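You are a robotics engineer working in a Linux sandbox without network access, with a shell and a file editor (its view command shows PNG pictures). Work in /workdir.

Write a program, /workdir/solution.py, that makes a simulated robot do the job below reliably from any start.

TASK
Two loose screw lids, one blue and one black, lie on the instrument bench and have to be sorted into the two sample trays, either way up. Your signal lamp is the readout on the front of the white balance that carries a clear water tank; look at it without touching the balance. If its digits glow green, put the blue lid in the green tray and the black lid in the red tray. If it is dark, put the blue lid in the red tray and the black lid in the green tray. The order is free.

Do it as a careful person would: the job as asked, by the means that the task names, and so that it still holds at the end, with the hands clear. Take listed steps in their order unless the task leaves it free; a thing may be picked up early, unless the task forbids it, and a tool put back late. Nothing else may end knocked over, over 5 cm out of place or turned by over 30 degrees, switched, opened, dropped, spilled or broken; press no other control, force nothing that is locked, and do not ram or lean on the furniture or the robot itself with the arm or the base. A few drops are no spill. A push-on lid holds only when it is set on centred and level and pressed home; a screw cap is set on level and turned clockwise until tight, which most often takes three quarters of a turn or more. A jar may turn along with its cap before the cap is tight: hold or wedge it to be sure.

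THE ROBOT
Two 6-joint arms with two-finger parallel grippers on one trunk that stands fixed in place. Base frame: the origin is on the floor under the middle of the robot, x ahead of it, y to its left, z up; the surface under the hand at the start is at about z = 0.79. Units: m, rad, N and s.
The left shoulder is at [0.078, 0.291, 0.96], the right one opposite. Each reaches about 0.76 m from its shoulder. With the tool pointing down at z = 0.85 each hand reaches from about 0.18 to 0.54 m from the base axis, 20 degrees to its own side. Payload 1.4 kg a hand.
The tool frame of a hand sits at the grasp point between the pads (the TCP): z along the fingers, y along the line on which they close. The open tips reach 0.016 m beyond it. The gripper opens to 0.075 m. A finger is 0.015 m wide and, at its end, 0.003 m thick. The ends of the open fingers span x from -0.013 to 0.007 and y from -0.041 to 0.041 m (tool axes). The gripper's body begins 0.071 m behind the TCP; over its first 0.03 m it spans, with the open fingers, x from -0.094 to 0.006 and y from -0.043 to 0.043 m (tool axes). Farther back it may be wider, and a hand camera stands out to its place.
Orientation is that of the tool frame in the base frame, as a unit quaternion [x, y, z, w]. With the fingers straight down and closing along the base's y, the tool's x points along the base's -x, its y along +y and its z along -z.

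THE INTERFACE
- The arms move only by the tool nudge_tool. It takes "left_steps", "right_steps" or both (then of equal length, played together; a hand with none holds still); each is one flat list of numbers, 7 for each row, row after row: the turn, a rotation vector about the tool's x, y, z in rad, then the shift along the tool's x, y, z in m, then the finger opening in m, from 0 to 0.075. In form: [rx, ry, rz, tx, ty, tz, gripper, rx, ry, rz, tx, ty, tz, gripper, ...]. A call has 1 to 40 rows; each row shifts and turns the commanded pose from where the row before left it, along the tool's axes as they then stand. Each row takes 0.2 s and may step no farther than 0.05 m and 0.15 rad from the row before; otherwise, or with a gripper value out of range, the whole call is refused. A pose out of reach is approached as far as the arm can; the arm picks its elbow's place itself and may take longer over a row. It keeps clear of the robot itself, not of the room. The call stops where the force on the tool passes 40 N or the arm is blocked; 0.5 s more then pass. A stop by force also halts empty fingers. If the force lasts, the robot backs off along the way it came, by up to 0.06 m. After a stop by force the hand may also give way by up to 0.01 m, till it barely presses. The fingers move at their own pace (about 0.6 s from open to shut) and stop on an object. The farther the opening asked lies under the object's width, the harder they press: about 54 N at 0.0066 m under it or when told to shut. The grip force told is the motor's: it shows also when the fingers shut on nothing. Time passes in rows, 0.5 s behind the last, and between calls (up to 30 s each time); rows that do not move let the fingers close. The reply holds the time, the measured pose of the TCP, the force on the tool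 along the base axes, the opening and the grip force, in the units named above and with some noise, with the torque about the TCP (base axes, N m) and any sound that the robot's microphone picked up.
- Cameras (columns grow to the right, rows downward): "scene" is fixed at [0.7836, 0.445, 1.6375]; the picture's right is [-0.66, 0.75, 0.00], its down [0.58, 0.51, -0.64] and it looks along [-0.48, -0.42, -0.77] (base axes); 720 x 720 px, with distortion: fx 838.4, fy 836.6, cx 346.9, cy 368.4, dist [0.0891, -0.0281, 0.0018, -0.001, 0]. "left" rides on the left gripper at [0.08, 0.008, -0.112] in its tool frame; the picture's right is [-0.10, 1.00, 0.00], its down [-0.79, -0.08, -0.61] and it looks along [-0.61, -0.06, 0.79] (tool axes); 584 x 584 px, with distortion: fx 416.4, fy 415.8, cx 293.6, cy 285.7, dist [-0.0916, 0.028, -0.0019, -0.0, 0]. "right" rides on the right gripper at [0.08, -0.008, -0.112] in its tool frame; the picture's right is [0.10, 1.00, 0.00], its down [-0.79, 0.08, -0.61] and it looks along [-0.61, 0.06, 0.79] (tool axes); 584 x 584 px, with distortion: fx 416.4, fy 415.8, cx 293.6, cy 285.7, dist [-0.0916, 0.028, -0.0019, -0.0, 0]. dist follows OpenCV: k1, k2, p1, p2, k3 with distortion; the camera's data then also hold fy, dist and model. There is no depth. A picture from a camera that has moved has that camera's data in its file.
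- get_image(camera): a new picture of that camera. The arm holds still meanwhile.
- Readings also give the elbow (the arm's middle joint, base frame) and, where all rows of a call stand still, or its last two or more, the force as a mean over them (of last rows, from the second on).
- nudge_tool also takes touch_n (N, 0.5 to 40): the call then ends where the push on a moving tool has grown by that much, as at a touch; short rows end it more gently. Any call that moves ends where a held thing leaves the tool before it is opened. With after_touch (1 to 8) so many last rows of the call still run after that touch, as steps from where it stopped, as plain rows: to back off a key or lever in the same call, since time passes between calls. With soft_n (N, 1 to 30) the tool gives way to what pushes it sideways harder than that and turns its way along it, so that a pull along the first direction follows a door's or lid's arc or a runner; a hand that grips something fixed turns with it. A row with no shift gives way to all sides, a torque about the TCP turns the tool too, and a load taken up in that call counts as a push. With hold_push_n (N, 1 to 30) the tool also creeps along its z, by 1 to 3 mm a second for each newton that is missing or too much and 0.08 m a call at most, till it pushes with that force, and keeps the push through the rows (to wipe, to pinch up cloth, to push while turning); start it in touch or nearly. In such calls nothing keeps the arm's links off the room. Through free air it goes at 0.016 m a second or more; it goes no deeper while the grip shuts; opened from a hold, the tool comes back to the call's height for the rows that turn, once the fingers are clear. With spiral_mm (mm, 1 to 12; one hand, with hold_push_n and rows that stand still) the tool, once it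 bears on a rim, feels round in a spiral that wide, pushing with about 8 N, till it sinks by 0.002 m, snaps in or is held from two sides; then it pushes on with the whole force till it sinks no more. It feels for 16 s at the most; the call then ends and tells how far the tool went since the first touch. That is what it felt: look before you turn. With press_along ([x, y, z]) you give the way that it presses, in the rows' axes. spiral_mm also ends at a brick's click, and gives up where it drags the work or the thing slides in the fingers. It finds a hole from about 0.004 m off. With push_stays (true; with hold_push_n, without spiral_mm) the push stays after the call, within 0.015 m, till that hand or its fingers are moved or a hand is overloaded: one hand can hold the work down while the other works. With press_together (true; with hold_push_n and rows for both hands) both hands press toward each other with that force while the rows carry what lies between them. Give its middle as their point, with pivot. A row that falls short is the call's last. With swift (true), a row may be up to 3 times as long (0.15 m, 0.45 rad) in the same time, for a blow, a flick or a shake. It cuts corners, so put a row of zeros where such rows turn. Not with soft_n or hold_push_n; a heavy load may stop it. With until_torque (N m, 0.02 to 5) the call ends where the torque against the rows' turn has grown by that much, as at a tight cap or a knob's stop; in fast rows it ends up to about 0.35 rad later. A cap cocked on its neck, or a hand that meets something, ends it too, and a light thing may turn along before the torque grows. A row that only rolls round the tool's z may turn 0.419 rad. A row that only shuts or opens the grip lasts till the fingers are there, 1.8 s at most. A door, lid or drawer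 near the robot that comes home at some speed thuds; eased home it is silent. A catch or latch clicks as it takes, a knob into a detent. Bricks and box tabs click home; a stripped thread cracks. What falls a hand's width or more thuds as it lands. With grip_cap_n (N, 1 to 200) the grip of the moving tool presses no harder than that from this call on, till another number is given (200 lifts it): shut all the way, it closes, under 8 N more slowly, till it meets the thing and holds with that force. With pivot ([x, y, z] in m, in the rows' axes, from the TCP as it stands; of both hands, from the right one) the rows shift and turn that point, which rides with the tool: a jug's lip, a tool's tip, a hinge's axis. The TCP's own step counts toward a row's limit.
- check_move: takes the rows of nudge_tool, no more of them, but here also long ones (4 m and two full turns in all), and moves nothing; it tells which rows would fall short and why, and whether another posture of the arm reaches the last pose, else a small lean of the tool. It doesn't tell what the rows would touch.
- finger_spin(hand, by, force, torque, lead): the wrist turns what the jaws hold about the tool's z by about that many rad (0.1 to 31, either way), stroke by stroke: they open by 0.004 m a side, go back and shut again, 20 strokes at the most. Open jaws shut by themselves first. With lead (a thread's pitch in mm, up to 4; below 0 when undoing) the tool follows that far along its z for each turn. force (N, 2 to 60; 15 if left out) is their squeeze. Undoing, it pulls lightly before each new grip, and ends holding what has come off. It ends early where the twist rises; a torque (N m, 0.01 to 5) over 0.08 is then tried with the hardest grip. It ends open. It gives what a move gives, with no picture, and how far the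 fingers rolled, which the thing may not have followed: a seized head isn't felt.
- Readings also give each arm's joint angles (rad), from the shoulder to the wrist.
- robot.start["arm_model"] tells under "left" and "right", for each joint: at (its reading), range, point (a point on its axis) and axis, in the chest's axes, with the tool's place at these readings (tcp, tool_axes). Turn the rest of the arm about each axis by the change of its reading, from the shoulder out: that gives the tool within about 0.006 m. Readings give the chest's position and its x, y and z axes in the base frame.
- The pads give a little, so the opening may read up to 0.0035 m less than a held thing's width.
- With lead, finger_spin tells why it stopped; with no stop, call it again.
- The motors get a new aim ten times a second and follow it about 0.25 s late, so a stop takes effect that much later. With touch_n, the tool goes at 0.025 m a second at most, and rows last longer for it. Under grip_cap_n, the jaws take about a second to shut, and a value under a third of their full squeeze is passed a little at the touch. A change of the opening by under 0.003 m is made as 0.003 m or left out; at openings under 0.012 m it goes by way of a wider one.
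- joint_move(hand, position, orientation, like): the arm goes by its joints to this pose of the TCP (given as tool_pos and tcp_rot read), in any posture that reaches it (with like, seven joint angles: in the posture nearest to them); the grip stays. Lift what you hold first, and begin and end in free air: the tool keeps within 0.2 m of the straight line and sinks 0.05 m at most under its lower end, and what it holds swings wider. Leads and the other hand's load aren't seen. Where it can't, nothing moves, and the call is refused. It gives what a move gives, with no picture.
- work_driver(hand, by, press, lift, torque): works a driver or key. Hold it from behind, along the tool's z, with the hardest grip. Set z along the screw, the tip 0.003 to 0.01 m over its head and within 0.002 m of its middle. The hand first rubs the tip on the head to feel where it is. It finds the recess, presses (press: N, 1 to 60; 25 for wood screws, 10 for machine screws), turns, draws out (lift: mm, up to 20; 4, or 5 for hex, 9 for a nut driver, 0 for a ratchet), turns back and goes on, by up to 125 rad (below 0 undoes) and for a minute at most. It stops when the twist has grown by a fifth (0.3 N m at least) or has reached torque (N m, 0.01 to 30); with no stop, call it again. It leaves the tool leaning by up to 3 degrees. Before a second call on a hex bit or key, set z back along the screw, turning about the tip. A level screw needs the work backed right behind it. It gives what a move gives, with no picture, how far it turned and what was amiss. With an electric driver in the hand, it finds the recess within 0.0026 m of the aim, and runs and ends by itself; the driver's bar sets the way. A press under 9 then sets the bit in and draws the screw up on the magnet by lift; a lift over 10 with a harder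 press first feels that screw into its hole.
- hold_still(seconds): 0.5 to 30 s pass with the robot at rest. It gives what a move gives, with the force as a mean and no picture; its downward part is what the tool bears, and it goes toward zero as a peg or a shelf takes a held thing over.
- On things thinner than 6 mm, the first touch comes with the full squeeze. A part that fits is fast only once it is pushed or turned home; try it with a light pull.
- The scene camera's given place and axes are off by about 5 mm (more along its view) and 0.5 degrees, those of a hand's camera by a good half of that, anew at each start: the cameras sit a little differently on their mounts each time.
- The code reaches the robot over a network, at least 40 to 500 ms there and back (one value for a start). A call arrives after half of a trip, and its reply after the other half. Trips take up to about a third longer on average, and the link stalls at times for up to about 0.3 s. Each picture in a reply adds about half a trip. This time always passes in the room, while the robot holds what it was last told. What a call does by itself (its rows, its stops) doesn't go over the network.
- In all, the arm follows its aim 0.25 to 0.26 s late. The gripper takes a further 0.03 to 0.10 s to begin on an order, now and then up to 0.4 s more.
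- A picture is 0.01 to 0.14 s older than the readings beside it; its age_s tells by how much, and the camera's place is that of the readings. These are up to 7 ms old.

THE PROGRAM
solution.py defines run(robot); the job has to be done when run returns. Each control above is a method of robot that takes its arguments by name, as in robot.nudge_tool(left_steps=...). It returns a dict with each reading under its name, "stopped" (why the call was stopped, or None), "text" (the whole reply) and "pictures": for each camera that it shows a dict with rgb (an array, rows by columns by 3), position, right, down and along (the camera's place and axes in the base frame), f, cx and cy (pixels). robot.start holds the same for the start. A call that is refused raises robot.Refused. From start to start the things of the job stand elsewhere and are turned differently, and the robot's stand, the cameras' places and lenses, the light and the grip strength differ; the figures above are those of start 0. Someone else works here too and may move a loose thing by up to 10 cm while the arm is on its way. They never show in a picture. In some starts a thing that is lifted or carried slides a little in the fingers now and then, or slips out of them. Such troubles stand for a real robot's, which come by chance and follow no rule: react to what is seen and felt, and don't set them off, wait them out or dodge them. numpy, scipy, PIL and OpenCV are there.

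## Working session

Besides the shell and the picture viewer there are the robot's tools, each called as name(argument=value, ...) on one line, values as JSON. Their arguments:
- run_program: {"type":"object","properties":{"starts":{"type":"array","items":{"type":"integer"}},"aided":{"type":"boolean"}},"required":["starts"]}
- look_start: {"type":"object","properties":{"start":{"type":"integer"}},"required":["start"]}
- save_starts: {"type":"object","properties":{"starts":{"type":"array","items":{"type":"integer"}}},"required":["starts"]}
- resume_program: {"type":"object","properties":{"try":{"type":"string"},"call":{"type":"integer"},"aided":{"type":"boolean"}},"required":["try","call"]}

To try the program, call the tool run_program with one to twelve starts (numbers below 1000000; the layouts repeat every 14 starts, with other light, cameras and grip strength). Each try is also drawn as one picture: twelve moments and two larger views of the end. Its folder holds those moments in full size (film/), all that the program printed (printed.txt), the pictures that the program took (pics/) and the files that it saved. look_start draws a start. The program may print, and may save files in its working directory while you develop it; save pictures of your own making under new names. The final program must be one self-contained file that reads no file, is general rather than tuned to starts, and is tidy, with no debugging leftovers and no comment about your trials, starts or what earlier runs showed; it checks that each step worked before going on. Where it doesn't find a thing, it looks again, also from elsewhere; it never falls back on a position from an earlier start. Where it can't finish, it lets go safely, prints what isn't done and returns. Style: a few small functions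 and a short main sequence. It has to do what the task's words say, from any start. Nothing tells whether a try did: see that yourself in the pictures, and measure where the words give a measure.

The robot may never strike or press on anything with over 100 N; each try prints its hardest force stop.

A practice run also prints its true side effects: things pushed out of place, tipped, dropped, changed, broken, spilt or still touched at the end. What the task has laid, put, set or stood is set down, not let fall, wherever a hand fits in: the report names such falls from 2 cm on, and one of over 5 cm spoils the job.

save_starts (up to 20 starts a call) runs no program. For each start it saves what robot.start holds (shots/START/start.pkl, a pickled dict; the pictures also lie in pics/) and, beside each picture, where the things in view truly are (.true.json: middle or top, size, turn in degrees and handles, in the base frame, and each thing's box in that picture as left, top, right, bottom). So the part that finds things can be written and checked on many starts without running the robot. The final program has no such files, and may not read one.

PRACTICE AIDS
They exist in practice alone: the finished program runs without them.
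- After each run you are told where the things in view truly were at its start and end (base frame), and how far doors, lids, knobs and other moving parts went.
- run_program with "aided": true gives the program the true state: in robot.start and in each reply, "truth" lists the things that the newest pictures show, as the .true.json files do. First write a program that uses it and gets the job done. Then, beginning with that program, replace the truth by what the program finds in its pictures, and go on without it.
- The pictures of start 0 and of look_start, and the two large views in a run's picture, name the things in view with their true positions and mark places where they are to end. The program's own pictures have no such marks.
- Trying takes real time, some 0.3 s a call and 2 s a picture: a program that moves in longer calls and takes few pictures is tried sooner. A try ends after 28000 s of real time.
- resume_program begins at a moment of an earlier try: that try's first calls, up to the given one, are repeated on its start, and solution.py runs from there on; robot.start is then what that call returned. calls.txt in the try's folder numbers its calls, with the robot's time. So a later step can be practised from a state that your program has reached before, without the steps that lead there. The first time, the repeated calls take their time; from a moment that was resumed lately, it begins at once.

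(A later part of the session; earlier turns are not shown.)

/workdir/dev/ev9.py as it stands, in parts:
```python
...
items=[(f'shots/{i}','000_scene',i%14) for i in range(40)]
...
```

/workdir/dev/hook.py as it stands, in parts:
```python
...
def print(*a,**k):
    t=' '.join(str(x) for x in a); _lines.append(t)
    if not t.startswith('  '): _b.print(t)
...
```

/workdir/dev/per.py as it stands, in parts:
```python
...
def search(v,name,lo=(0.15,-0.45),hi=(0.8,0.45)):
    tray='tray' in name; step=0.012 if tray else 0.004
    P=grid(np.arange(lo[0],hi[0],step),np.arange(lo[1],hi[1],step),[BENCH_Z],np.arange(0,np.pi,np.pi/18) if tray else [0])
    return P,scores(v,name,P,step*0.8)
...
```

View /workdir/runs/015_start38/film.png

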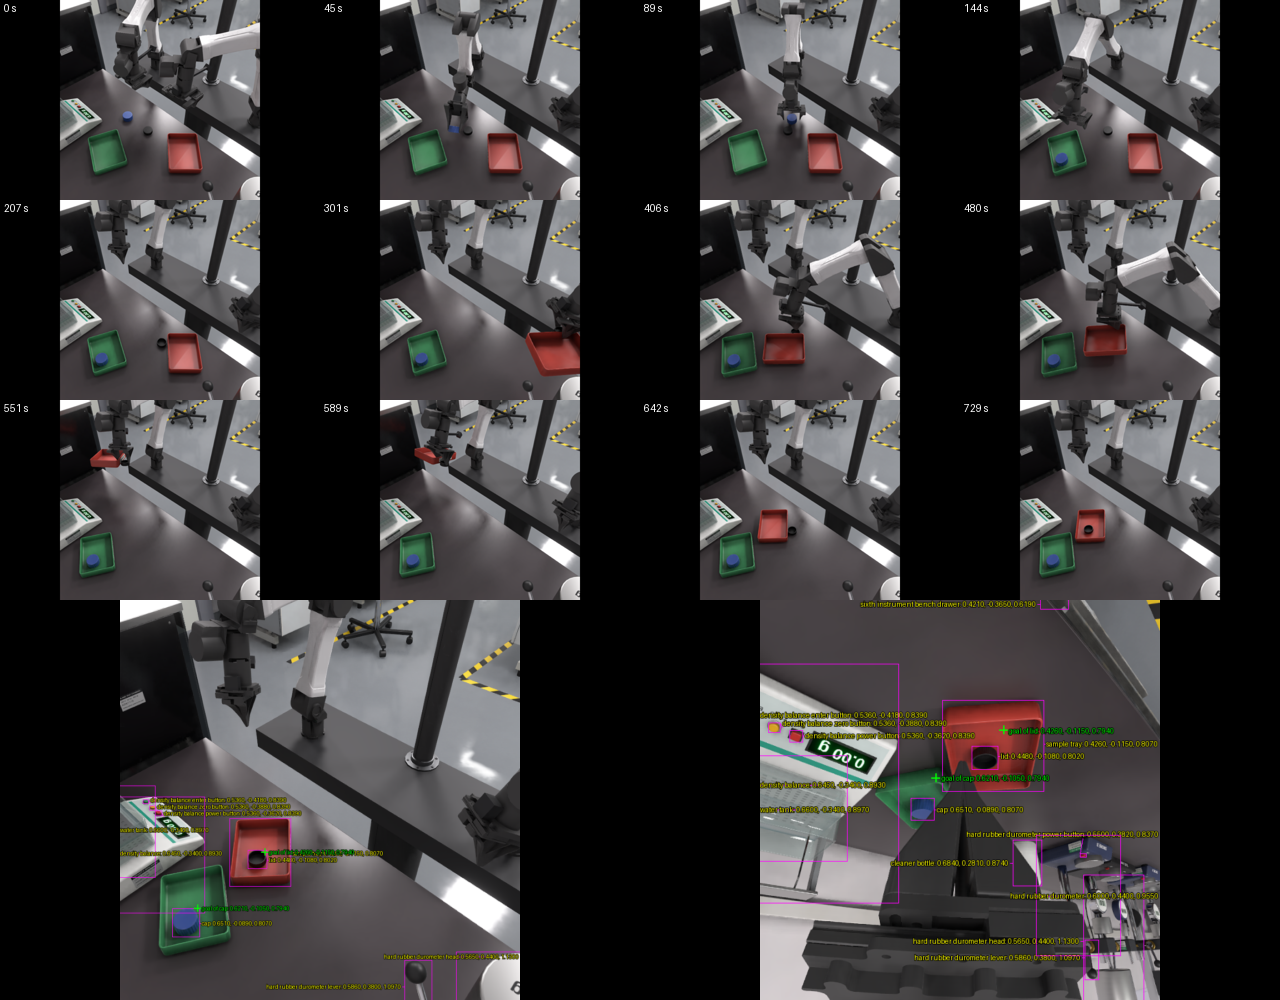

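```bash
cd /workdir; cat runs/015_start38/log.txt | cut -c1-170 | sed -E 's/ +/ /g' | awk '/TEST: dropped/{f=1} f' | head -110
```

```text
TEST: dropped black lid
 #129 t=183.1 left rows=8 [0.4333, 0.0361, 0.9115] lean 37 w 0.0197 g 0.1 F [-6.6, 5.2, -1.3] 
 plan left 1 cost 0.91 [0.3097 0.1817 0.83 ] yaw 30 lean 15
 #130 t=185.2 left rows=7 [0.3099, 0.1757, 0.9152] lean 15 w 0.0 g 0.1 F [4.0, -2.4, 0.3] 
Trying again: the black lid is not between the fingers
 #131 t=187.2 left rows=6 [0.2799, 0.3034, 1.0151] lean 24 w 0.0 g 0.0 F [-1.7, -1.6, -4.6] 
 #132 t=188.1 left rows=1 [0.2835, 0.3045, 1.0191] lean 25 w 0.0 g 0.0 F [-3.2, -1.7, -4.4] 
 note blue lid [ 0.628 -0.068] err mm [ 4 2 -4]; black lid [0.399 0.051] err mm [4 0 0] tilt 180; green tray [ 0.593 -0.083] err mm [4 1 0]; red tray [0.373 0.151] err 
 plan left 77 cost 0.00 [0.373 0.1507 0.794 ] yaw 0 lean 15
 plan left 1 cost 2.19 [0.3989 0.0514 0.79 ] yaw -15 lean 0
 plan right 77 cost 0.73 [0.3515 0.1298 0.794 ] yaw -15 lean 20
 plan right 1 cost 4.09 [0.3989 0.0514 0.79 ] yaw 0 lean 15
 plan left 1 cost 2.19 [0.3989 0.0514 0.79 ] yaw -15 lean 0
 #136 t=195.9 left rows=11 [0.3996, 0.058, 0.8876] lean 1 w 0.0746 g 0.1 F [-8.5, 9.1, -2.0] 
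 #137 t=196.8 left rows=1 [0.3966, 0.0521, 0.8765] lean 0 w 0.0746 g 0.0 F [-7.3, 6.4, -1.1] 
 look left black lid 7 [0.3949 0.0576 0.7813 0. ] err mm [ 0 7 -9] tilt 180 rel [ -4. 8. -87.]
 #139 t=198.5 left rows=2 [0.3954, 0.0552, 0.8448] lean 1 w 0.0746 g 0.1 F [0.7, -1.1, 1.9] 
 #140 t=199.4 left rows=1 [0.3922, 0.06, 0.8391] lean 0 w 0.0746 g 0.0 F [3.9, -3.2, 0.8] 
 look left black lid None [0.3949 0.0576 0.7813 0. ] err mm [ 0 7 -9] tilt 180 rel [ 1. -0. -50.]
 plan left 1 cost 1.76 [0.3382 0.0987 0.83 ] yaw 0 lean 25
 #142 t=201.6 left rows=5 [0.337, 0.1023, 0.9136] lean 24 w 0.0746 g 0.1 F [1.0, -2.1, -0.5] 
 #143 t=202.5 left rows=1 [0.3333, 0.1031, 0.9168] lean 25 w 0.0746 g 0.1 F [1.4, -1.6, -0.8] 
 look left black lid None [0.3949 0.0576 0.7813 0. ] err mm [ 0 7 -9] tilt 180 rel [ 57. -42. -129.]
Trying again: the black lid is not where it was seen
 #145 t=205.8 left rows=8 [0.2775, 0.3057, 1.0161] lean 25 w 0.0266 g 0.1 F [0.2, -1.7, -2.5] 
 #146 t=206.7 left rows=1 [0.2828, 0.3033, 1.0179] lean 25 w 0.0087 g 0.1 F [-0.9, 1.9, -0.9] 
 note blue lid [ 0.628 -0.068] err mm [ 4 2 -4]; black lid [0.433 0.072] err mm [38 21 0] tilt 180; green tray [ 0.593 -0.083] err mm [4 1 0]; red tray [0.373 0.151] e
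 plan left 77 cost 0.00 [0.373 0.1507 0.794 ] yaw 0 lean 15
 plan left 1 cost 0.62 [0.4331 0.0724 0.79 ] yaw -15 lean 0
 plan right 77 cost 0.73 [0.3515 0.1298 0.794 ] yaw -15 lean 20
 plan right 1 cost 6.29 [0.4331 0.0724 0.79 ] yaw 75 lean 20
 plan left 1 cost 0.62 [0.4331 0.0724 0.79 ] yaw -15 lean 0
 #150 t=214.2 left rows=11 [0.4348, 0.0748, 0.882] lean 1 w 0.075 g 0.0 F [-9.3, 6.1, -1.4] 
 #151 t=215.1 left rows=1 [0.4334, 0.0732, 0.88] lean 1 w 0.075 g 0.1 F [0.4, -0.2, 1.2] 
 look left black lid 46 [0.3916 0.0527 0.773 0. ] err mm [ -3 2 -17] tilt 180 rel [-44. -18. -99.]
 plan left 1 cost 3.32 [0.3916 0.0527 0.773 ] yaw -15 lean 0
 #153 t=216.9 left rows=2 [0.3889, 0.0565, 0.8464] lean 2 w 0.075 g 0.0 F [6.8, -3.8, -0.2] 
 #154 t=217.8 left rows=1 [0.3893, 0.0546, 0.8606] lean 0 w 0.075 g 0.1 F [6.1, -5.1, 0.7] 
 look left black lid 6 [0.3971 0.0495 0.7702 0. ] err mm [ 2 -2 -20] tilt 180 rel [ 6. -3. -82.]
 #156 t=219.4 left rows=2 [0.3966, 0.0486, 0.8424] lean 2 w 0.075 g 0.1 F [-4.0, 3.9, 1.3] 
 #157 t=220.3 left rows=1 [0.3933, 0.0527, 0.8281] lean 1 w 0.075 g 0.1 F [-6.7, 5.7, 0.8] 
 look left black lid None [0.3971 0.0495 0.7702 0. ] err mm [ 2 -2 -20] tilt 180 rel [ 2. -1. -50.]
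 plan left 1 cost 0.97 [0.341 0.0912 0.83 ] yaw 0 lean 25
 #159 t=222.0 left rows=2 [0.3909, 0.0554, 0.867] lean 2 w 0.075 g 0.2 F [-2.7, 2.0, -1.9] 
 #160 t=222.9 left rows=1 [0.3938, 0.0534, 0.8841] lean 0 w 0.075 g 0.0 F [-4.5, 2.6, -2.5] 
 #161 t=224.8 left rows=5 [0.3376, 0.0903, 0.9215] lean 26 w 0.075 g 0.1 F [6.0, -3.8, 1.8] 
 #162 t=225.8 left rows=1 [0.336, 0.0943, 0.9185] lean 25 w 0.075 g 0.0 F [1.2, -0.3, -0.7] 
 look left black lid None [0.3971 0.0495 0.7702 0. ] err mm [ 2 -2 -20] tilt 180 rel [ 56. -41. -142.]
Trying again: the black lid is not where it was seen
 #164 t=228.6 left rows=8 [0.2835, 0.3091, 1.0141] lean 25 w 0.035 g 0.0 F [-3.4, -2.8, -4.6] 
 #165 t=229.6 left rows=1 [0.2842, 0.3034, 1.0167] lean 25 w 0.015 g 0.1 F [-1.9, 1.0, -3.9] 
 note blue lid [ 0.628 -0.068] err mm [ 4 2 -4]; black lid [0.433 0.072] err mm [38 21 0] tilt 180; green tray [ 0.593 -0.083] err mm [4 1 0]; red tray [0.373 0.151] e
 plan left 77 cost 0.00 [0.373 0.1507 0.794 ] yaw 0 lean 15
 plan left 1 cost 0.59 [0.4331 0.072 0.79 ] yaw -15 lean 0
 plan right 77 cost 0.73 [0.3515 0.1298 0.794 ] yaw -15 lean 20
 plan right 1 cost 6.17 [0.4331 0.072 0.79 ] yaw 75 lean 20
 plan left 1 cost 0.59 [0.4331 0.072 0.79 ] yaw -15 lean 0
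 #169 t=236.7 left rows=11 [0.4308, 0.0724, 0.8844] lean 1 w 0.0746 g 0.1 F [-10.9, 6.3, -1.8] 
 #170 t=237.7 left rows=1 [0.4327, 0.0735, 0.8769] lean 0 w 0.0746 g 0.0 F [-8.4, 4.8, -0.6] 
 look left black lid 42 [0.3938 0.0572 0.7789 0. ] err mm [ -1 6 -11] tilt 180 rel [-41. -14. -90.]
 plan left 1 cost 4.21 [0.3938 0.0572 0.7789] yaw 75 lean 10
 #172 t=241.6 left rows=13 [0.3896, 0.0539, 0.8579] lean 10 w 0.0746 g 0.0 F [4.8, -3.9, 0.1] 
 #173 t=242.6 left rows=1 [0.3896, 0.0551, 0.8662] lean 10 w 0.0746 g 0.0 F [5.0, -2.9, -1.3] 
 look left black lid 5 [0.3975 0.06 0.7781 0. ] err mm [ 3 9 -12] tilt 180 rel [ 5. 2. -81.]
 #175 t=244.1 left rows=1 [0.3955, 0.0534, 0.8529] lean 11 w 0.0746 g 0.0 F [-2.8, 0.9, 1.5] 
 #176 t=245.0 left rows=1 [0.393, 0.0594, 0.8381] lean 10 w 0.0746 g 0.1 F [0.0, -0.8, 1.1] 
 look left black lid 3 [0.4004 0.0615 0.7776 0. ] err mm [ 5 11 -12] tilt 180 rel [ 4. -1. -53.]
 #178 t=247.1 left rows=4 [0.397, 0.0572, 0.8101] lean 10 w 0.0746 g 0.3 F [-1.7, -0.7, 3.1] 
 #179 t=248.3 left rows=2 [0.397, 0.0572, 0.8099] lean 10 w 0.0746 g 0.2 F [0.5, -1.8, 5.9] 
 #180 t=249.5 left rows=2 [0.3972, 0.0575, 0.8099] lean 9 w 0.0746 g 0.1 F [2.8, -4.0, 10.5] 
 #181 t=250.4 left rows=1 [0.3972, 0.0575, 0.8104] lean 9 w 0.0746 g 0.0 F [2.1, -3.8, 4.5] 
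 lower -> 15.3 mm xy err [ 0. -1.]
 #182 t=252.1 left rows=5 [0.3932, 0.0613, 0.8647] lean 10 w 0.0746 g 0.0 F [0.7, 1.2, -2.7] 
 plan left 1 cost 4.54 [0.4004 0.0615 0.7776] yaw 75 lean 15
 #183 t=253.1 left rows=1 [0.4001, 0.0584, 0.8694] lean 15 w 0.0746 g 0.1 F [6.6, -4.9, -0.4] 
 #184 t=254.0 left rows=1 [0.3975, 0.0593, 0.8664] lean 15 w 0.0746 g 0.0 F [1.2, -1.5, -0.5] 
 look left black lid 7 [0.395 0.0575 0.7846 0. ] err mm [ 0 6 -5] tilt 180 rel [ -6. -5. -75.]
 #186 t=255.5 left rows=1 [0.3937, 0.0532, 0.8549] lean 15 w 0.0746 g 0.0 F [-2.5, 3.1, 0.4] 
 #187 t=256.4 left rows=1 [0.3893, 0.0533, 0.8459] lean 15 w 0.0746 g 0.1 F [3.9, -2.4, 1.2] 
 look left black lid 6 [0.4003 0.0613 0.7767 0. ] err mm [ 5 10 -13] tilt 180 rel [ 7. 5. -62.]
 #189 t=258.9 left rows=6 [0.3962, 0.0566, 0.8097] lean 15 w 0.0746 g 0.1 F [0.2, -0.1, 4.1] 
 #190 t=260.0 left rows=2 [0.3963, 0.0567, 0.8095] lean 15 w 0.0746 g 0.1 F [1.8, -4.0, 7.4] 
 #191 t=261.4 left rows=2 [0.3963, 0.0568, 0.8091] lean 15 w 0.0746 g 0.1 F [-1.2, -0.2, 11.2] 
 #192 t=262.3 left rows=1 [0.3966, 0.0568, 0.8096] lean 15 w 0.0746 g 0.2 F [0.6, -2.5, 6.1] 
 lower -> 15.1 mm xy err [ 0. -1.]
 #193 t=264.2 left rows=6 [0.3947, 0.0645, 0.8636] lean 15 w 0.0746 g 0.1 F [0.2, -0.4, -2.6] 
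 plan left 1 cost 4.57 [0.4003 0.0613 0.7767] yaw 75 lean 15
 #194 t=265.1 left rows=1 [0.3974, 0.0597, 0.8666] lean 15 w 0.0746 g 0.0 F [2.0, -1.0, -1.3] 
 look left black lid 7 [0.3947 0.0577 0.784 0. ] err mm [ 0 7 -6] tilt 180 rel [ -6. -5. -76.]
 #196 t=266.6 left rows=1 [0.3927, 0.0516, 0.8512] lean 15 w 0.0746 g 0.1 F [3.3, -1.8, 1.5] 
 #197 t=267.5 left rows=1 [0.3908, 0.0539, 0.8501] lean 15 w 0.0746 g 0.0 F [-2.9, 1.9, 0.6] 
 look left black lid 7 [0.4004 0.062 0.7766 0. ] err mm [ 5 11 -13] tilt 180 rel [ 6. 5. -67.]
 #199 t=270.1 left rows=6 [0.3966, 0.0546, 0.8104] lean 15 w 0.0746 g 0.2 F [-0.5, -1.1, 2.2] 
 #200 t=271.2 left rows=2 [0.3978, 0.056, 0.81] lean 15 w 0.0746 g 0.1 F [-1.9, 0.2, 3.2] 
 #201 t=272.4 left rows=2 [0.3978, 0.0563, 0.8098] lean 15 w 0.0745 g 0.1 F [-0.5, -2.4, 6.7] 
 #202 t=273.3 left rows=1 [0.3979, 0.0564, 0.8102] lean 15 w 0.0745 g 0.1 F [-0.2, -1.4, 3.7] 
 lower -> 15.9 mm xy err [ 1. -2.]
 #203 t=275.1 left rows=5 [0.3918, 0.0619, 0.868] lean 14 w 0.0746 g 0.1 F [-3.1, 2.6, -1.9] 
 plan left 1 cost 4.43 [0.4004 0.062 0.7766] yaw 75 lean 15
 #204 t=276.0 left rows=1 [0.4005, 0.0578, 0.8695] lean 15 w 0.0746 g 0.1 F [6.6, -5.1, 0.6] 
 #205 t=276.9 left rows=1 [0.3974, 0.0596, 0.865] lean 15 w 0.0746 g 0.1 F [0.4, 0.3, 0.3] 
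 look left black lid 1 [0.3989 0.0619 0.7775 0. ] err mm [ 4 11 -13] tilt 180 rel [ -2. -1. -81.]
 #207 t=278.5 left rows=1 [0.3982, 0.0583, 0.8475] lean 15 w 0.0746 g 0.0 F [-4.8, 2.9, 1.3] 
 #208 t=279.4 left rows=1 [0.3941, 0.0601, 0.8376] lean 15 w 0.0746 g 0.0 F [-2.0, 1.4, 0.6] 
 look left black lid 1 [0.3983 0.0606 0.7817 0. ] err mm [ 3 10 -8] tilt 180 rel [ 0. -3. -49.]
 #210 t=281.5 left rows=4 [0.3953, 0.0582, 0.8126] lean 15 w 0.0746 g 0.0 F [-0.4, 0.7, 0.6] 
 #211 t=282.6 left rows=2 [0.3948, 0.0577, 0.8101] lean 15 w 0.0746 g 0.1 F [1.4, -0.3, 4.2] 
 #212 t=283.7 left rows=2 [0.3946, 0.0575, 0.8098] lean 15 w 0.0746 g 0.1 F [-0.4, 1.4, 6.0] 
 #213 t=284.9 left rows=2 [0.3948, 0.0574, 0.8093] lean 15 w 0.0746 g 0.1 F [-3.4, 3.6, 7.8] 
 #214 t=285.8 left rows=1 [0.3948, 0.0574, 0.8098] lean 15 w 0.0746 g 0.1 F [-3.9, 3.8, 1.9] 
```

```bash
cd /workdir; cat runs/015_start36/log.txt | cut -c1-170 | sed -E 's/ +/ /g' | awk '/TEST: dropped black/{f=1} f' | head -90
```

```text
TEST: dropped black lid
 #82 t=108.3 left rows=8 [0.4319, 0.0363, 0.9071] lean 35 w 0.0092 g 0.2 F [-7.0, 4.9, -1.3] 
 plan left 1 cost 0.47 [0.3491 0.1954 0.83 ] yaw -30 lean 25
 #83 t=110.3 left rows=7 [0.3497, 0.1984, 0.9123] lean 24 w 0.0 g 38.3 F [4.4, -2.5, 0.4] 
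Trying again: the black lid is not between the fingers
 #84 t=112.3 left rows=6 [0.2812, 0.3058, 1.0184] lean 25 w 0.0 g 38.1 F [-0.6, 0.0, -2.4] 
 note blue lid [ 0.668 -0.031] err mm [ 11 -17 -4]; black lid [0.388 0.084] err mm [ 0 19 0] tilt 180; green tray [ 0.674 -0.044] err mm [ 10 -14 0]; red tray [0.417
 plan left 77 cost 0.03 [0.4165 0.1707 0.794 ] yaw 0 lean 20
 plan left 1 cost 0.14 [0.388 0.084 0.79 ] yaw 15 lean 15
 plan right 77 cost 0.75 [0.4265 0.1716 0.794 ] yaw -15 lean 35
 plan right 1 cost 2.84 [0.388 0.084 0.79 ] yaw -60 lean 15
 plan left 1 cost 0.14 [0.388 0.084 0.79 ] yaw 15 lean 15
 #88 t=119.2 left rows=10 [0.3837, 0.0902, 0.884] lean 15 w 0.0748 g 0.1 F [-5.2, 5.1, -0.9] 
 #89 t=120.0 left rows=1 [0.3845, 0.0843, 0.8757] lean 15 w 0.0748 g 0.0 F [-5.2, 5.7, -0.2] 
 look left black lid 22 [0.3987 0.0647 0.7731 0. ] err mm [ 11 0 -17] tilt 180 rel [ 9. -18. -96.]
 plan left 1 cost 3.03 [0.3987 0.0647 0.7731] yaw 30 lean 20
 #91 t=121.5 left rows=3 [0.3947, 0.0618, 0.8644] lean 20 w 0.0748 g 0.1 F [0.8, -0.3, 1.1] 
 #92 t=122.3 left rows=1 [0.3926, 0.0649, 0.8595] lean 20 w 0.0748 g 0.1 F [2.0, -1.1, 1.2] 
 look left black lid 5 [0.3961 0.069 0.7807 0. ] err mm [ 8 4 -9] tilt 180 rel [ -2. 5. -72.]
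 #94 t=123.4 left rows=1 [0.3906, 0.0672, 0.8438] lean 20 w 0.0748 g 0.0 F [1.3, -1.1, 1.8] 
 look left black lid 1 [0.3971 0.0693 0.7812 0. ] err mm [ 9 4 -9] tilt 180 rel [ 1. 3. -56.]
 #96 t=125.3 left rows=5 [0.3928, 0.0687, 0.8124] lean 20 w 0.0748 g 0.0 F [-2.6, 0.4, 2.5] 
 #97 t=126.2 left rows=2 [0.3928, 0.0686, 0.812] lean 20 w 0.0747 g 0.1 F [1.5, -2.6, 7.4] 
 #98 t=127.4 left rows=2 [0.3927, 0.0688, 0.8119] lean 21 w 0.0746 g 0.0 F [1.1, -4.0, 9.1] 
 #99 t=128.3 left rows=1 [0.3928, 0.0689, 0.8124] lean 21 w 0.0747 g 0.1 F [-1.4, -0.7, 4.1] 
 lower -> 13.2 mm xy err [ 1. -1.]
 #100 t=129.9 left rows=5 [0.3888, 0.0734, 0.8684] lean 19 w 0.0748 g 0.1 F [0.7, -0.6, -3.1] 
 plan left 1 cost 1.54 [0.3971 0.0693 0.7812] yaw 30 lean 20
 look left black lid 4 [0.3929 0.07 0.7864 0. ] err mm [ 5 5 -4] tilt 180 rel [ -1. -3. -75.]
 #102 t=131.0 left rows=1 [0.3874, 0.0713, 0.8539] lean 20 w 0.0748 g 0.1 F [-1.4, 1.7, 0.3] 
 #103 t=131.8 left rows=1 [0.3889, 0.0709, 0.8538] lean 21 w 0.0748 g 0.1 F [-1.9, 2.2, 0.6] 
 #104 t=132.6 left rows=1 [0.3871, 0.07, 0.8494] lean 20 w 0.0748 g 0.0 F [-0.7, 1.2, 2.5] 
 look left black lid 3 [0.3919 0.0676 0.786 0. ] err mm [ 4 3 -4] tilt 180 rel [ -1. -2. -57.]
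 #106 t=134.4 left rows=5 [0.3876, 0.0678, 0.8166] lean 20 w 0.0748 g 0.0 F [-0.4, 1.2, 2.3] 
 #107 t=135.4 left rows=2 [0.3883, 0.0673, 0.8127] lean 20 w 0.0748 g 0.0 F [-0.5, 1.2, 3.1] 
 #108 t=136.4 left rows=2 [0.388, 0.0674, 0.8124] lean 21 w 0.0748 g 0.1 F [1.3, -1.4, 7.5] 
 #109 t=137.3 left rows=2 [0.3882, 0.0681, 0.8118] lean 21 w 0.0748 g 0.1 F [-2.8, 1.7, 9.6] 
 #110 t=138.1 left rows=1 [0.3883, 0.068, 0.8126] lean 21 w 0.0747 g 0.0 F [-0.9, -0.8, 4.2] 
 lower -> 8.3 mm xy err [ 2. -0.]
 look left black lid 5 [0.3963 0.0661 0.7832 0. ] err mm [ 8 1 -7] tilt 180 rel [ 2. -1. -23.]
 #112 t=144.4 left rows=3 [0.3885, 0.067, 0.8123] lean 21 w 0.0437 g 24.0 F [1.7, -2.1, 3.6] 
 #113 t=145.9 left rows=5 [0.3788, 0.0721, 0.869] lean 18 w 0.0437 g 23.3 F [0.6, 0.5, -5.1] 
 plan left 1 cost 0.50 [0.3507 0.1946 0.83 ] yaw -30 lean 30
 #114 t=147.9 left rows=7 [0.3473, 0.196, 0.9204] lean 30 w 0.0436 g 23.3 F [3.3, -3.4, 0.5] 
 look left red tray 115 [0.5318 0.1672 0.8064 0.6248] err mm [ 88 -70 16] rel [ 180. -24. -109.]
 look left blue lid None [ 0.6678 -0.0306 0.79 0. ] err mm [ 11 -17 -4] rel [ 316. -222. -125.]
 plan left 77 cost 4.57 [0.5075 0.1497 0.794 ] yaw 60 lean 35
 #116 t=151.8 left rows=14 [0.5015, 0.1433, 0.8867] lean 35 w 0.0435 g 22.7 F [-2.3, 1.6, -0.3] 
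 #117 t=152.5 left rows=1 [0.5029, 0.1446, 0.8811] lean 35 w 0.0435 g 22.3 F [-6.1, 4.1, -1.3] 
 #118 t=154.7 left rows=8 [0.5056, 0.1436, 0.8261] lean 35 w 0.0435 g 22.4 F [0.5, -0.3, 0.4] 
 #119 t=155.7 left rows=2 [0.5022, 0.1457, 0.8202] lean 35 w 0.0435 g 22.4 F [2.0, -1.5, 2.1] 
 #120 t=156.6 left rows=2 [0.5024, 0.1461, 0.8183] lean 35 w 0.0435 g 22.5 F [2.0, -1.2, 2.4] 
 #121 t=157.6 left rows=2 [0.5028, 0.1467, 0.8175] lean 35 w 0.0435 g 23.0 F [-0.6, 0.2, 4.2] 
 #122 t=158.4 left rows=1 [0.5029, 0.147, 0.8179] lean 35 w 0.0435 g 22.4 F [-4.5, 2.6, 1.0] 
 lower -> 6.4 mm xy err [1. 2.]
 #123 t=159.8 left rows=3 [0.503, 0.1471, 0.8178] lean 35 w 0.0565 g 0.1 F [-2.3, 0.7, 1.5] 
 #124 t=161.3 left rows=5 [0.5006, 0.1481, 0.8711] lean 35 w 0.0565 g 0.1 F [3.9, -1.5, -1.9] 
 plan left 1 cost 1.16 [0.4644 0.1862 0.83 ] yaw 30 lean 35
 plan right 1 cost 0.00 [0.4153 0.0518 0.83 ] yaw 0 lean 25
 #125 t=162.7 left rows=4 [0.46, 0.1817, 0.9235] lean 36 w 0.075 g 0.1 F [3.8, -2.6, 0.6] 
 #126 t=163.5 left rows=1 [0.457, 0.1848, 0.9181] lean 35 w 0.075 g 0.1 F [1.6, -1.6, 0.4] 
 look left black lid None [0.5075 0.1497 0.794 0. ] err mm [1 2 4] tilt 180 rel [ 44. -37. -119.]
 in tray black lid False edge -55 dz -12
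 #128 t=166.2 left rows=8 [0.2848, 0.3076, 1.0151] lean 25 w 0.02 g 0.0 F [1.8, 1.2, 0.6] 
 note blue lid [ 0.668 -0.031] err mm [ 11 -17 -4]; black lid [0.513 0.181] err mm [ 7 33 0] tilt 180; green tray [ 0.674 -0.045] err mm [ 10 -15 0]; red tray [0.463
 note blue lid [ 0.668 -0.031] err mm [ 11 -17 -4]; black lid [0.514 0.182] err mm [ 8 34 0] tilt 180; green tray [ 0.674 -0.045] err mm [ 10 -15 0]; red tray [0.463
The blue lid is in the green tray.
The black lid is in the red tray.
```

View /workdir/runs/015_start36/film.png

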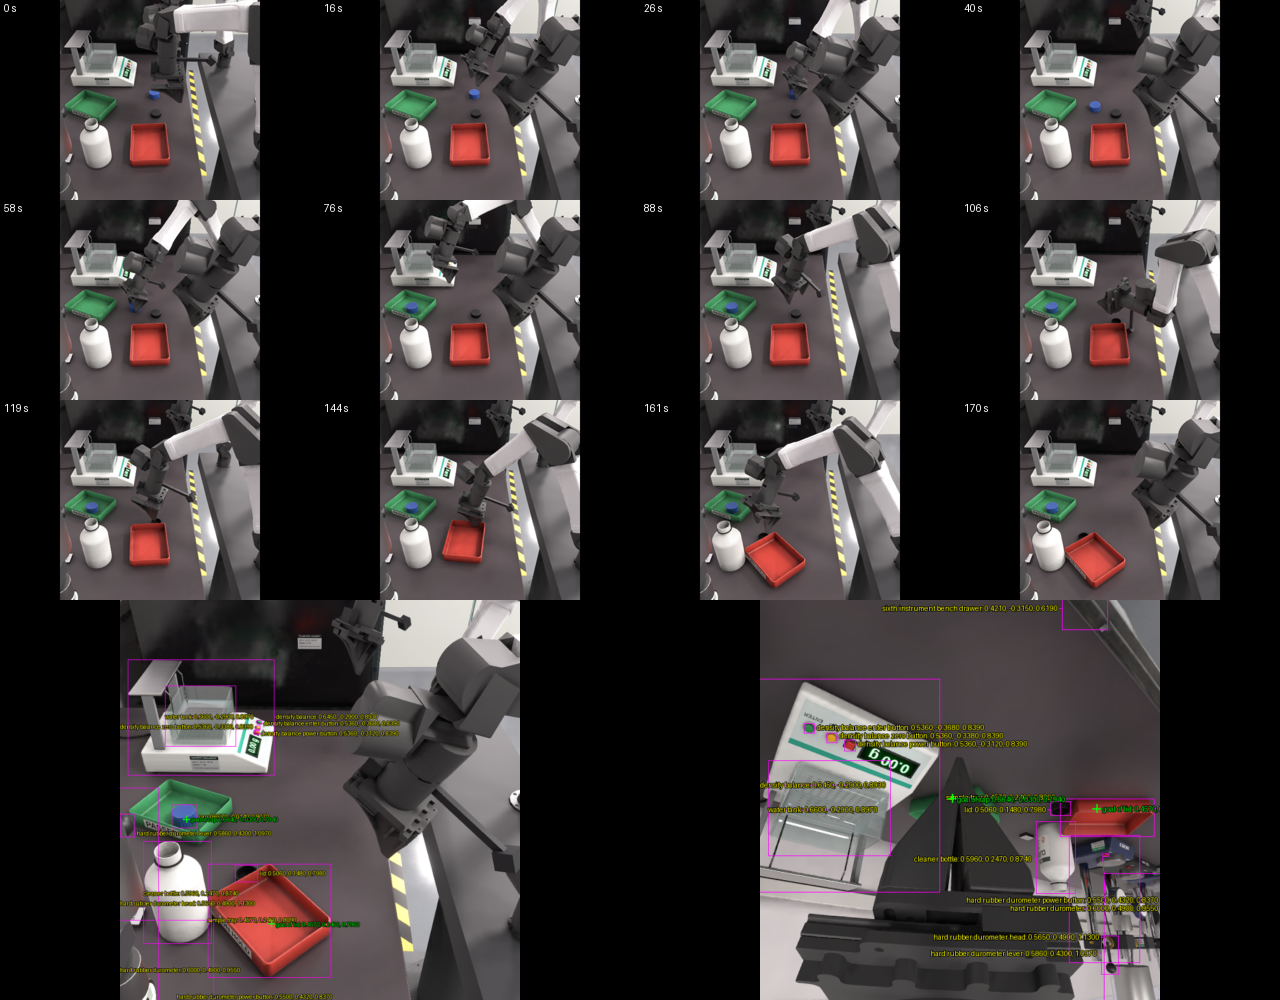

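View /workdir/runs/015_start41/film.png

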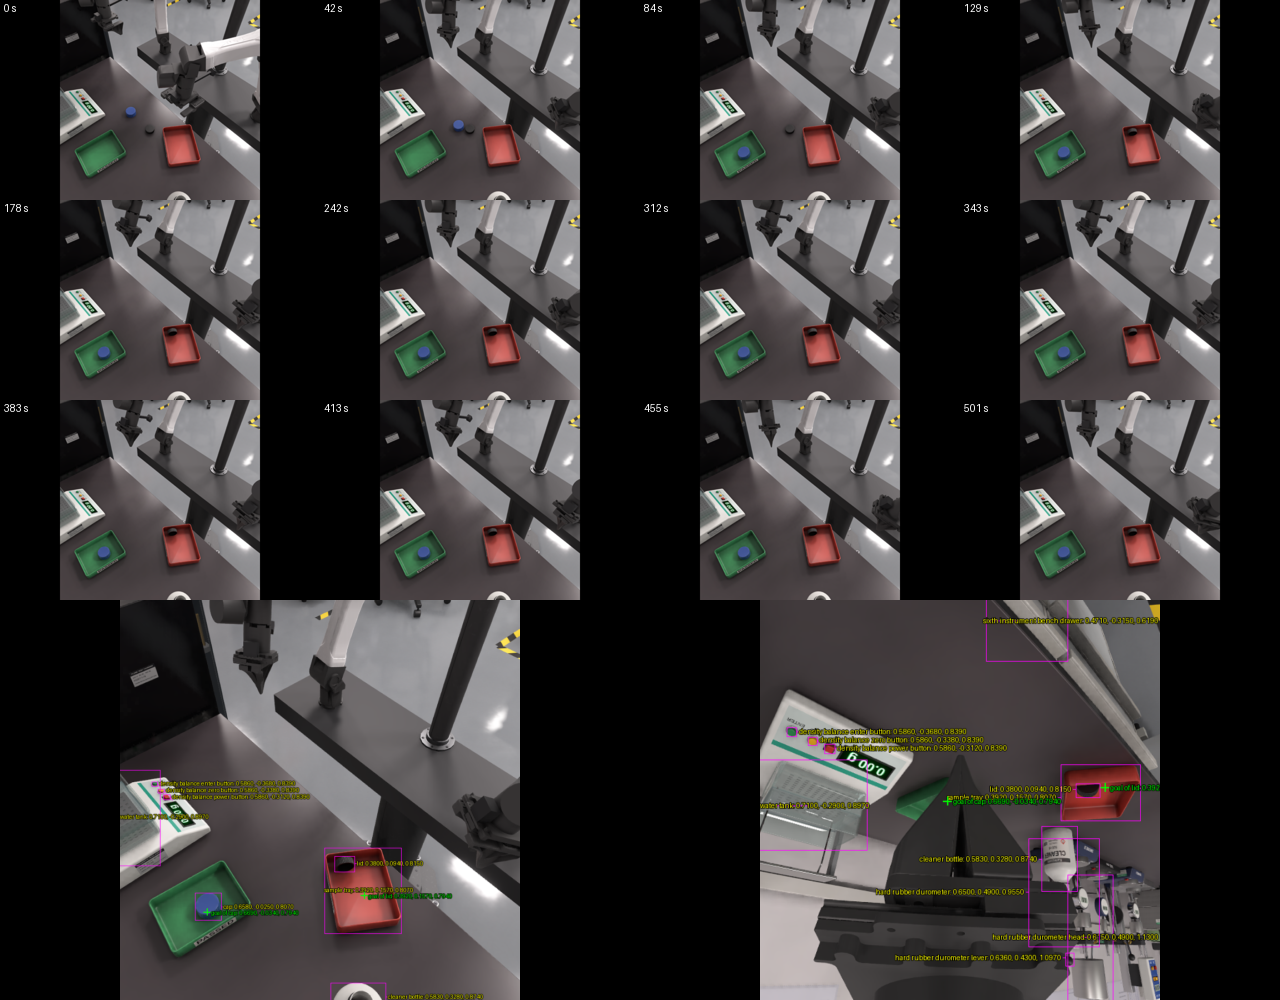

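```bash
cd /workdir; python - <<'E'
import re,glob,collections
W=collections.defaultdict(list)
for f in sorted(glob.glob('runs/*/log.txt')):
    last=None; prev=0
    for l in open(f):
        m=re.match(r'\s+look \w+ (blue|black) lid',l)
        if m and 'None' not in l: last=m.group(1)
        m=re.search(r'#\d+ t=\S+ (\w+) rows.* w ([-0-9.]+) g ([-0-9.]+)',l)
        if m:
            w,g=float(m.group(2)),float(m.group(3))
            if prev>0.07 and 0.01<w<0.07 and g>10: W[last,m.group(1)].append((w,g,f.split('/')[1]))
            prev=w
for k,v in W.items():
    v.sort(); print(k,len(v),[x[0] for x in v[:4]],'...',v[len(v)//2][0],'...',v[-6:])
E
cat runs/015_start34/log.txt | cut -c1-170 | sed -E 's/ +/ /g' | awk '/TEST: dropped blue/{f=1} f' | head -50; cat dev/comp.py; cat dev/why.py; cat dev/ev8.py; cat dev/mkset.py; cat dev/ev9.py
```

```text
('blue', 'right') 30 [0.0458, 0.0458, 0.0459, 0.0459] ... 0.0463 ... [(0.0465, 23.0, '013_start29'), (0.0466, 21.3, '012_start3003'), (0.0472, 22.9, '015_start34'), (0.0472, 23.3, '014_start34'), (0.0472, 23.9, '015_start34'), (0.0473, 24.1, '012_start40004')]
('black', 'left') 41 [0.0403, 0.0403, 0.0405, 0.0405] ... 0.0407 ... [(0.041, 23.8, '014_start34'), (0.041, 24.8, '015_start34'), (0.0431, 22.5, '015_start38'), (0.0437, 21.1, '015_start38'), (0.0437, 24.0, '015_start36'), (0.044, 22.5, '015_start38')]
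('blue', 'left') 22 [0.045, 0.0453, 0.0454, 0.0454] ... 0.0459 ... [(0.046, 23.2, '009_start30'), (0.046, 26.3, '010_start19'), (0.046, 26.6, '010_start39'), (0.0461, 22.1, '011_start24'), (0.0462, 21.8, '011_start26'), (0.0467, 26.1, '011_start23')]
('black', 'right') 12 [0.0403, 0.0404, 0.0404, 0.0405] ... 0.0406 ... [(0.0406, 23.3, '011_start22'), (0.0406, 23.7, '011_start27'), (0.0407, 20.9, '010_start19'), (0.0407, 21.8, '011_start23'), (0.0408, 21.1, '011_start26'), (0.0434, 22.6, '015_start38')]
TEST: dropped blue lid
 #25 t=36.8 right rows=8 [0.4329, -0.0536, 0.9074] lean 36 w 0.0 g 3.2 F [3.1, 1.6, 0.1] 
Trying again: the blue lid is not between the fingers
 #26 t=39.6 right rows=11 [0.2842, -0.3034, 1.0142] lean 24 w 0.0 g 3.8 F [-1.2, 1.6, -3.2] 
 note blue lid [ 0.469 -0.021] err mm [-12 0 0]; black lid [0.427 0.06 ] err mm [-13 0 0]; green tray [ 0.652 -0.012] err mm [-11 0 0]; red tray [0.452 0.279
 plan left 77 cost 4.34 [0.6333 0.0118 0.794 ] yaw -15 lean 40
 plan left 1 cost 0.00 [ 0.4688 -0.0213 0.79 ] yaw 0 lean 35
 plan right 77 cost 3.84 [ 0.6596 -0.0058 0.794 ] yaw 0 lean 45
 plan right 1 cost 0.00 [ 0.4688 -0.0213 0.79 ] yaw 0 lean 35
 plan right 1 cost 0.00 [ 0.4688 -0.0213 0.79 ] yaw 0 lean 35
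 #30 t=46.6 right rows=12 [0.4595, -0.0244, 0.8855] lean 35 w 0.0749 g 0.1 F [-2.0, -1.6, 1.3] 
 #31 t=47.5 right rows=1 [0.4619, -0.025, 0.8757] lean 35 w 0.0749 g 0.0 F [-7.7, -4.9, -0.2] 
 look right blue lid 12 [ 0.4801 -0.0258 0.779 0. ] err mm [ -1 -5 -11] rel [ 12. -5. -92.]
 #33 t=48.8 right rows=2 [0.4777, -0.0278, 0.8477] lean 36 w 0.0749 g 0.1 F [0.0, 1.1, 1.3] 
 #34 t=49.6 right rows=1 [0.4754, -0.0299, 0.8405] lean 35 w 0.0749 g 0.1 F [0.0, 0.0, 2.6] 
 look right blue lid 4 [ 0.4846 -0.0261 0.7792 0. ] err mm [ 4 -5 -11] rel [ 3. 0. -57.]
 #36 t=51.6 right rows=5 [0.4787, -0.0281, 0.8072] lean 35 w 0.0749 g 0.0 F [0.1, 0.0, 2.3] 
 #37 t=52.6 right rows=2 [0.4802, -0.0296, 0.8021] lean 35 w 0.0749 g 0.1 F [0.1, 0.8, 3.2] 
 #38 t=53.6 right rows=2 [0.4798, -0.0291, 0.8016] lean 35 w 0.0749 g 0.0 F [0.6, -0.4, 6.9] 
 #39 t=54.6 right rows=2 [0.4795, -0.0289, 0.801] lean 36 w 0.0749 g 0.1 F [-0.3, -0.7, 8.8] 
 #40 t=55.5 right rows=1 [0.4791, -0.0286, 0.802] lean 36 w 0.0749 g 0.0 F [3.8, 1.9, 3.3] 
 lower -> 4.7 mm xy err [0. 1.]
 look right blue lid 5 [ 0.4892 -0.0244 0.7783 0. ] err mm [ 8 -3 -12] rel [ 4. 0. -19.]
 #42 t=58.2 right rows=3 [0.4787, -0.0285, 0.8007] lean 36 w 0.0472 g 23.9 F [-1.3, 0.2, 1.9] 
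 #43 t=61.6 right rows=6 [0.4733, -0.0324, 0.8681] lean 33 w 0.0016 g 0.0 F [-0.1, 0.0, 0.5] stopped in row 6 (right hand): the held thing left the tool; the commanded p
Trying again: the blue lid is not between the fingers
 #44 t=64.8 right rows=13 [0.2837, -0.3045, 1.0149] lean 25 w 0.0 g 39.3 F [-1.8, 1.6, -4.1] 
 note blue lid [ 0.483 -0.123] err mm [-10 -1 0] tilt 180; black lid [0.427 0.06 ] err mm [-13 0 0]; green tray [ 0.652 -0.012] err mm [-11 0 0]; red tray [0.
 plan left 77 cost 0.00 [0.4522 0.2786 0.794 ] yaw 0 lean 15
 plan left 1 cost 0.00 [0.4273 0.0595 0.79 ] yaw 0 lean 15
 plan right 77 cost 7.07 [0.4393 0.2515 0.794 ] yaw 0 lean 45
 plan right 1 cost 0.00 [0.4273 0.0595 0.79 ] yaw 0 lean 35
 plan left 1 cost 0.00 [0.4273 0.0595 0.79 ] yaw 0 lean 15
 #48 t=71.4 left rows=11 [0.4226, 0.064, 0.8807] lean 15 w 0.0749 g 0.0 F [-6.3, 5.9, -1.3] 
 look left black lid 12 [0.438 0.0641 0.7905 0. ] err mm [-2 4 1] rel [ 11. 3. -83.]
 #50 t=72.8 left rows=2 [0.4326, 0.0638, 0.8537] lean 15 w 0.0749 g 0.1 F [-2.9, 0.7, 1.0] 
 look left black lid 3 [0.4411 0.063 0.7865 0. ] err mm [ 1 3 -3] rel [ 4. 2. -60.]
 #52 t=74.8 left rows=5 [0.4389, 0.064, 0.8185] lean 16 w 0.0749 g 0.0 F [1.1, -2.1, 1.8] 
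 #53 t=75.8 left rows=2 [0.4366, 0.0667, 0.8108] lean 15 w 0.0749 g 0.1 F [-3.8, 0.6, 1.5] 
 #54 t=76.9 left rows=2 [0.4373, 0.0665, 0.8069] lean 15 w 0.0749 g 0.0 F [0.1, -0.2, 2.8] 
 #55 t=77.9 left rows=2 [0.4371, 0.0663, 0.8067] lean 15 w 0.0749 g 0.1 F [-5.0, 1.7, 4.4] 
 #56 t=78.8 left rows=1 [0.437, 0.0662, 0.807] lean 15 w 0.0749 g 0.0 F [-4.8, 2.8, 2.1] 
 lower -> 2.9 mm xy err [0. 1.]
 look left black lid 7 [0.445 0.0568 0.7817 0. ] err mm [ 5 -3 -8] rel [ 4. -7. -18.]
 #58 t=81.8 left rows=3 [0.4385, 0.0661, 0.8065] lean 15 w 0.041 g 24.8 F [-0.4, 0.7, 1.8] 
 #59 t=83.7 left rows=6 [0.4356, 0.0676, 0.8688] lean 13 w 0.041 g 24.1 F [-0.4, 1.0, -2.2] 
 #60 t=84.7 left rows=2 [0.4393, 0.0327, 0.9215] lean 17 w 0.041 g 24.2 F [-7.4, 6.3, -2.5] 
 #61 t=85.5 left rows=1 [0.4363, 0.032, 0.9097] lean 15 w 0.041 g 24.2 F [5.5, -3.5, 2.7] 
 #62 t=88.4 left rows=11 [0.4326, 0.0338, 0.8853] lean 87 w 0.041 g 24.1 F [0.2, -0.6, 3.6] 
 #63 t=89.8 left rows=3 [0.4324, 0.0337, 0.8852] lean 88 w 0.0601 g 0.1 F [-0.1, -0.5, 2.1] 
import sys,json,cv2,numpy as np; sys.path.insert(0,'/workdir/dev')
import main as M
np.set_printoptions(suppress=True,precision=2,linewidth=220)
d=sys.argv[1]; t=np.array([float(x) for x in sys.argv[2].split(',')]); tiles=[]
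for n in sys.argv[3:]:
    j=json.load(open(f'{d}/pics/{n}.json')); j['rgb']=np.ascontiguousarray(cv2.imread(f'{d}/pics/{n}.png')[:,:,::-1]); cam=n.split('_')[1]
    v=M.View({'pictures':{cam:j}},cam)
    places=M.grid(np.arange(t[0]-.08,t[0]+.08,.004),np.arange(t[1]-.08,t[1]+.08,.004),[M.BENCH_Z],[0])
    S=M.outline_scores(v,'black lid',places,.00315); p=places[S.argmax()]
    e,nn,z=M.silhouette(v,'black lid',p[None]); top=p[2]+.016
    print(n,round(S.max(),2),p[:2]); print('  contrast',M.edge_contrast(v,'black lid',e,nn,z,.00315)[0][::2]); sh=v.sample('shade',e-.008*nn,top)[0]
    print('  top',np.round(np.exp(sh[::2])-8),'std',sh.std(),'colour',v.sample('colour',e-.008*nn,top).mean(),'out',np.exp(np.median(v.sample('shade',e+.004*nn,z))))
    im=(np.clip((np.exp(v.log_rgb)-8)/255,0,1)**0.6*255).astype(np.uint8)[:,:,::-1]
    q=(np.c_[e[0].real,e[0].imag,z[0]]-v.eye)@v.matrix.T; q=q[:,:2]/q[:,2:]; c=q.mean(0); s=220/(2.2*np.ptp(q,axis=0).max())
    T=cv2.warpAffine(np.ascontiguousarray(im),np.array([[s,0,110-s*c[0]],[0,s,110-s*c[1]]]),(220,220))
    for a in (q-c)*s+110: cv2.circle(T,tuple(int(x) for x in a),1,(0,255,255),-1)
    tiles.append(T)
cv2.imwrite('dev/m1.png',np.hstack(tiles))
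import sys,json,cv2,numpy as np; sys.path.insert(0,'/workdir/dev')
import main as M
d=sys.argv[1]; name=sys.argv[2]; tiles=[]
for n in sys.argv[3:]:
    j=json.load(open(f'{d}/pics/{n}.json')); j['rgb']=np.ascontiguousarray(cv2.imread(f'{d}/pics/{n}.png')[:,:,::-1]); cam=n.split('_')[1]
    v=M.View({'pictures':{cam:j}},cam); im=np.ascontiguousarray((np.clip((np.exp(v.log_rgb)-8)/255,0,1)**0.7*255).astype(np.uint8)[:,:,::-1])
    for s,p in M.sightings(v,name):
        print(n,round(s,2),np.round(p,3)); e,nn,z=M.silhouette(v,name,p[None]); q=(np.c_[e[0].real,e[0].imag,z[0]]-v.eye)@v.matrix.T
        for a in q[:,:2]/q[:,2:]: cv2.circle(im,tuple(int(x) for x in a),1,(0,255,255),-1)
    tiles.append(cv2.resize(im,(500,500),interpolation=cv2.INTER_AREA))
cv2.imwrite('dev/m1.png',np.hstack(tiles))
# close looks at the lids: score near the truth, best false score, fit error
import sys,importlib,pickle,json,cv2,numpy as np; sys.path.insert(0,'/workdir/dev')
from multiprocessing import Pool
M=importlib.import_module(sys.argv[1]); NAME=sys.argv[2]+' lid'
def pic(d,n):
    j=json.load(open(f'{d}/pics/{n}.json')); j['rgb']=np.ascontiguousarray(cv2.imread(f'{d}/pics/{n}.png')[:,:,::-1]); return j
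def job(it):
    d,n,name,t,tilt=it; cam=n.split('_')[1]; v=M.View({'pictures':{cam:pic(d,n)}},cam)
    px=v.matrix@(t+[0,0,.01]-v.eye); px=px[:2]/px[2] if px[2]>0 else np.array([-1,-1])
    rng=np.linalg.norm(t-v.eye)
    if not(30<px[0]<554 and 20<px[1]<330) or rng>0.4: return None
    places=M.grid(np.arange(t[0]-.13,t[0]+.13,.004),np.arange(t[1]-.13,t[1]+.13,.004),M.BENCH_Z+np.array([-.012,0,.012]),[0])
    S=M.outline_scores(v,name,places,M.SHAPES[name].half[1]*.15); near=M.apart(places.T,t)<0.045
    p=M.refine(v,name,places[near][S[near].argmax()],True)
    return S[near].max(),S[~near].max(),rng,*(p[:3]-t)*1000
if __name__=='__main__':
    items=[i for i in pickle.load(open('dev/closeset.pkl','rb')) if i[2]==NAME and not i[4]]
    R=[(i,r) for i,r in zip(items,Pool(2).map(job,items)) if r]
    A=np.array([r for _,r in R]); np.set_printoptions(suppress=True,precision=2,linewidth=200)
    print(len(A),'true',np.sort(A[:,0])[:14],'\nfalse',np.sort(A[:,1])[::-1][:10],'\nerr rms',np.sqrt((A[:,3:]**2).mean(0)))
    for i,r in R:
        if r[0]<M.LEAST_SCORE[NAME]+.1 or r[1]>M.LEAST_SCORE[NAME]-.05 or np.hypot(r[3],r[4])>18 or abs(r[5])>14: print(i[0][5:],i[1],np.array(r))
# close hand pictures with the true place of each lid at that moment (from the aided logs)
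import glob,re,os,pickle,numpy as np
out=[]
for d in sorted(glob.glob('runs/0*_start*')):
    f=d+'/log.txt' if os.path.exists(d+'/log.txt') else d+'/printed.txt'
    if not os.path.exists(f): continue
    pics=sorted((os.path.basename(p)[:-4] for p in glob.glob(d+'/pics/*.png') if not os.path.basename(p).startswith('000')),key=lambda n:int(n.split('_')[0]))
    calls=[l.split() for l in open(d+'/calls.txt')]
    gi=[int(c[0]) for c in calls if c and c[-1]=='get_image']
    if len(gi)!=len(pics): print('skip',d,len(gi),len(pics)); continue
    last=0; L=open(f).read().split('\n')
    for i,l in enumerate(L):
        m=re.match(r'\s*#(\d+) ',l)
        if m: last=int(m.group(1))
        m=re.match(r'\s*look (left|right) (blue lid|black lid) (\S+) \[([^\]]+)\] err mm \[([^\]]+)\]( tilt)?',l)
        if m and last+1 in gi:
            n=pics[gi.index(last+1)]
            if not n.endswith(m.group(1)): continue
            p=np.array(m.group(4).split(),float); e=np.array(m.group(5).split(),float)/1000
            out.append((d,n,m.group(2),p[:3]-e,bool(m.group(6))))
pickle.dump(out,open('dev/closeset.pkl','wb')); print(len(out),sum(o[2]=='black lid' for o in out))
# parked and scene views: true and false scores of the black lid
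import sys,importlib; sys.path.insert(0,'/workdir/dev')
import glob,re,os,json,cv2,numpy as np
from data import starts
from multiprocessing import Pool
M=importlib.import_module(sys.argv[1])
def pic(d,n):
    j=json.load(open(f'{d}/pics/{n}.json')); j['rgb']=np.ascontiguousarray(cv2.imread(f'{d}/pics/{n}.png')[:,:,::-1]); return j
TT={i:T for i,s,T,B in starts(range(14))}
items=[(f'shots/{i}','000_scene',i%14) for i in range(40)]
for d in sorted(glob.glob('runs/0*_*'))[2:]:
    k=int(re.search(r'start(\d+)',d).group(1))%14
    items+=[(d,n,k) for n in sorted(os.path.basename(f)[:-4] for f in glob.glob(d+'/pics/*.png'))[3:6]]
def job(it):
    d,n,k=it; T=TT[k]; v=M.View({'pictures':{n[4:]:pic(d,n)}},n[4:]); b=T['density balance']['centre']
    places=M.grid(np.arange(.18,.82,.004),np.arange(-.46,.46,.004),[M.BENCH_Z],[0])
    places=places[M.beyond_edge('balance',np.array([b[0],b[1],0,0]),places)>0]
    S=M.outline_scores(v,'black lid',places,.00315); near=M.apart(places.T,T['lid']['centre'])<(0.05 if 'scene' in n else 0.1)
    return S[near].max(),S[~near].max(),*places[~near][S[~near].argmax()][:2]
if __name__=='__main__':
    R=np.array(Pool(2).map(job,items)); np.set_printoptions(suppress=True,precision=2,linewidth=200)
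    for tag,sel in(('scene',[('scene' in i[1]) for i in items]),('hand',[('scene' not in i[1]) for i in items])):
        r=R[sel]
        print(tag,'true',np.sort(r[:,0])[:14],'\n   false',np.sort(r[:,1])[::-1][:14],'inverted',int((r[:,1]>r[:,0]).sum()),'/',len(r))
    if len(sys.argv)>2:
      for it,r in zip(items,R):
        if 'scene' not in it[1] and (r[1]>0.5 or r[0]<.7): print(it,r)
```

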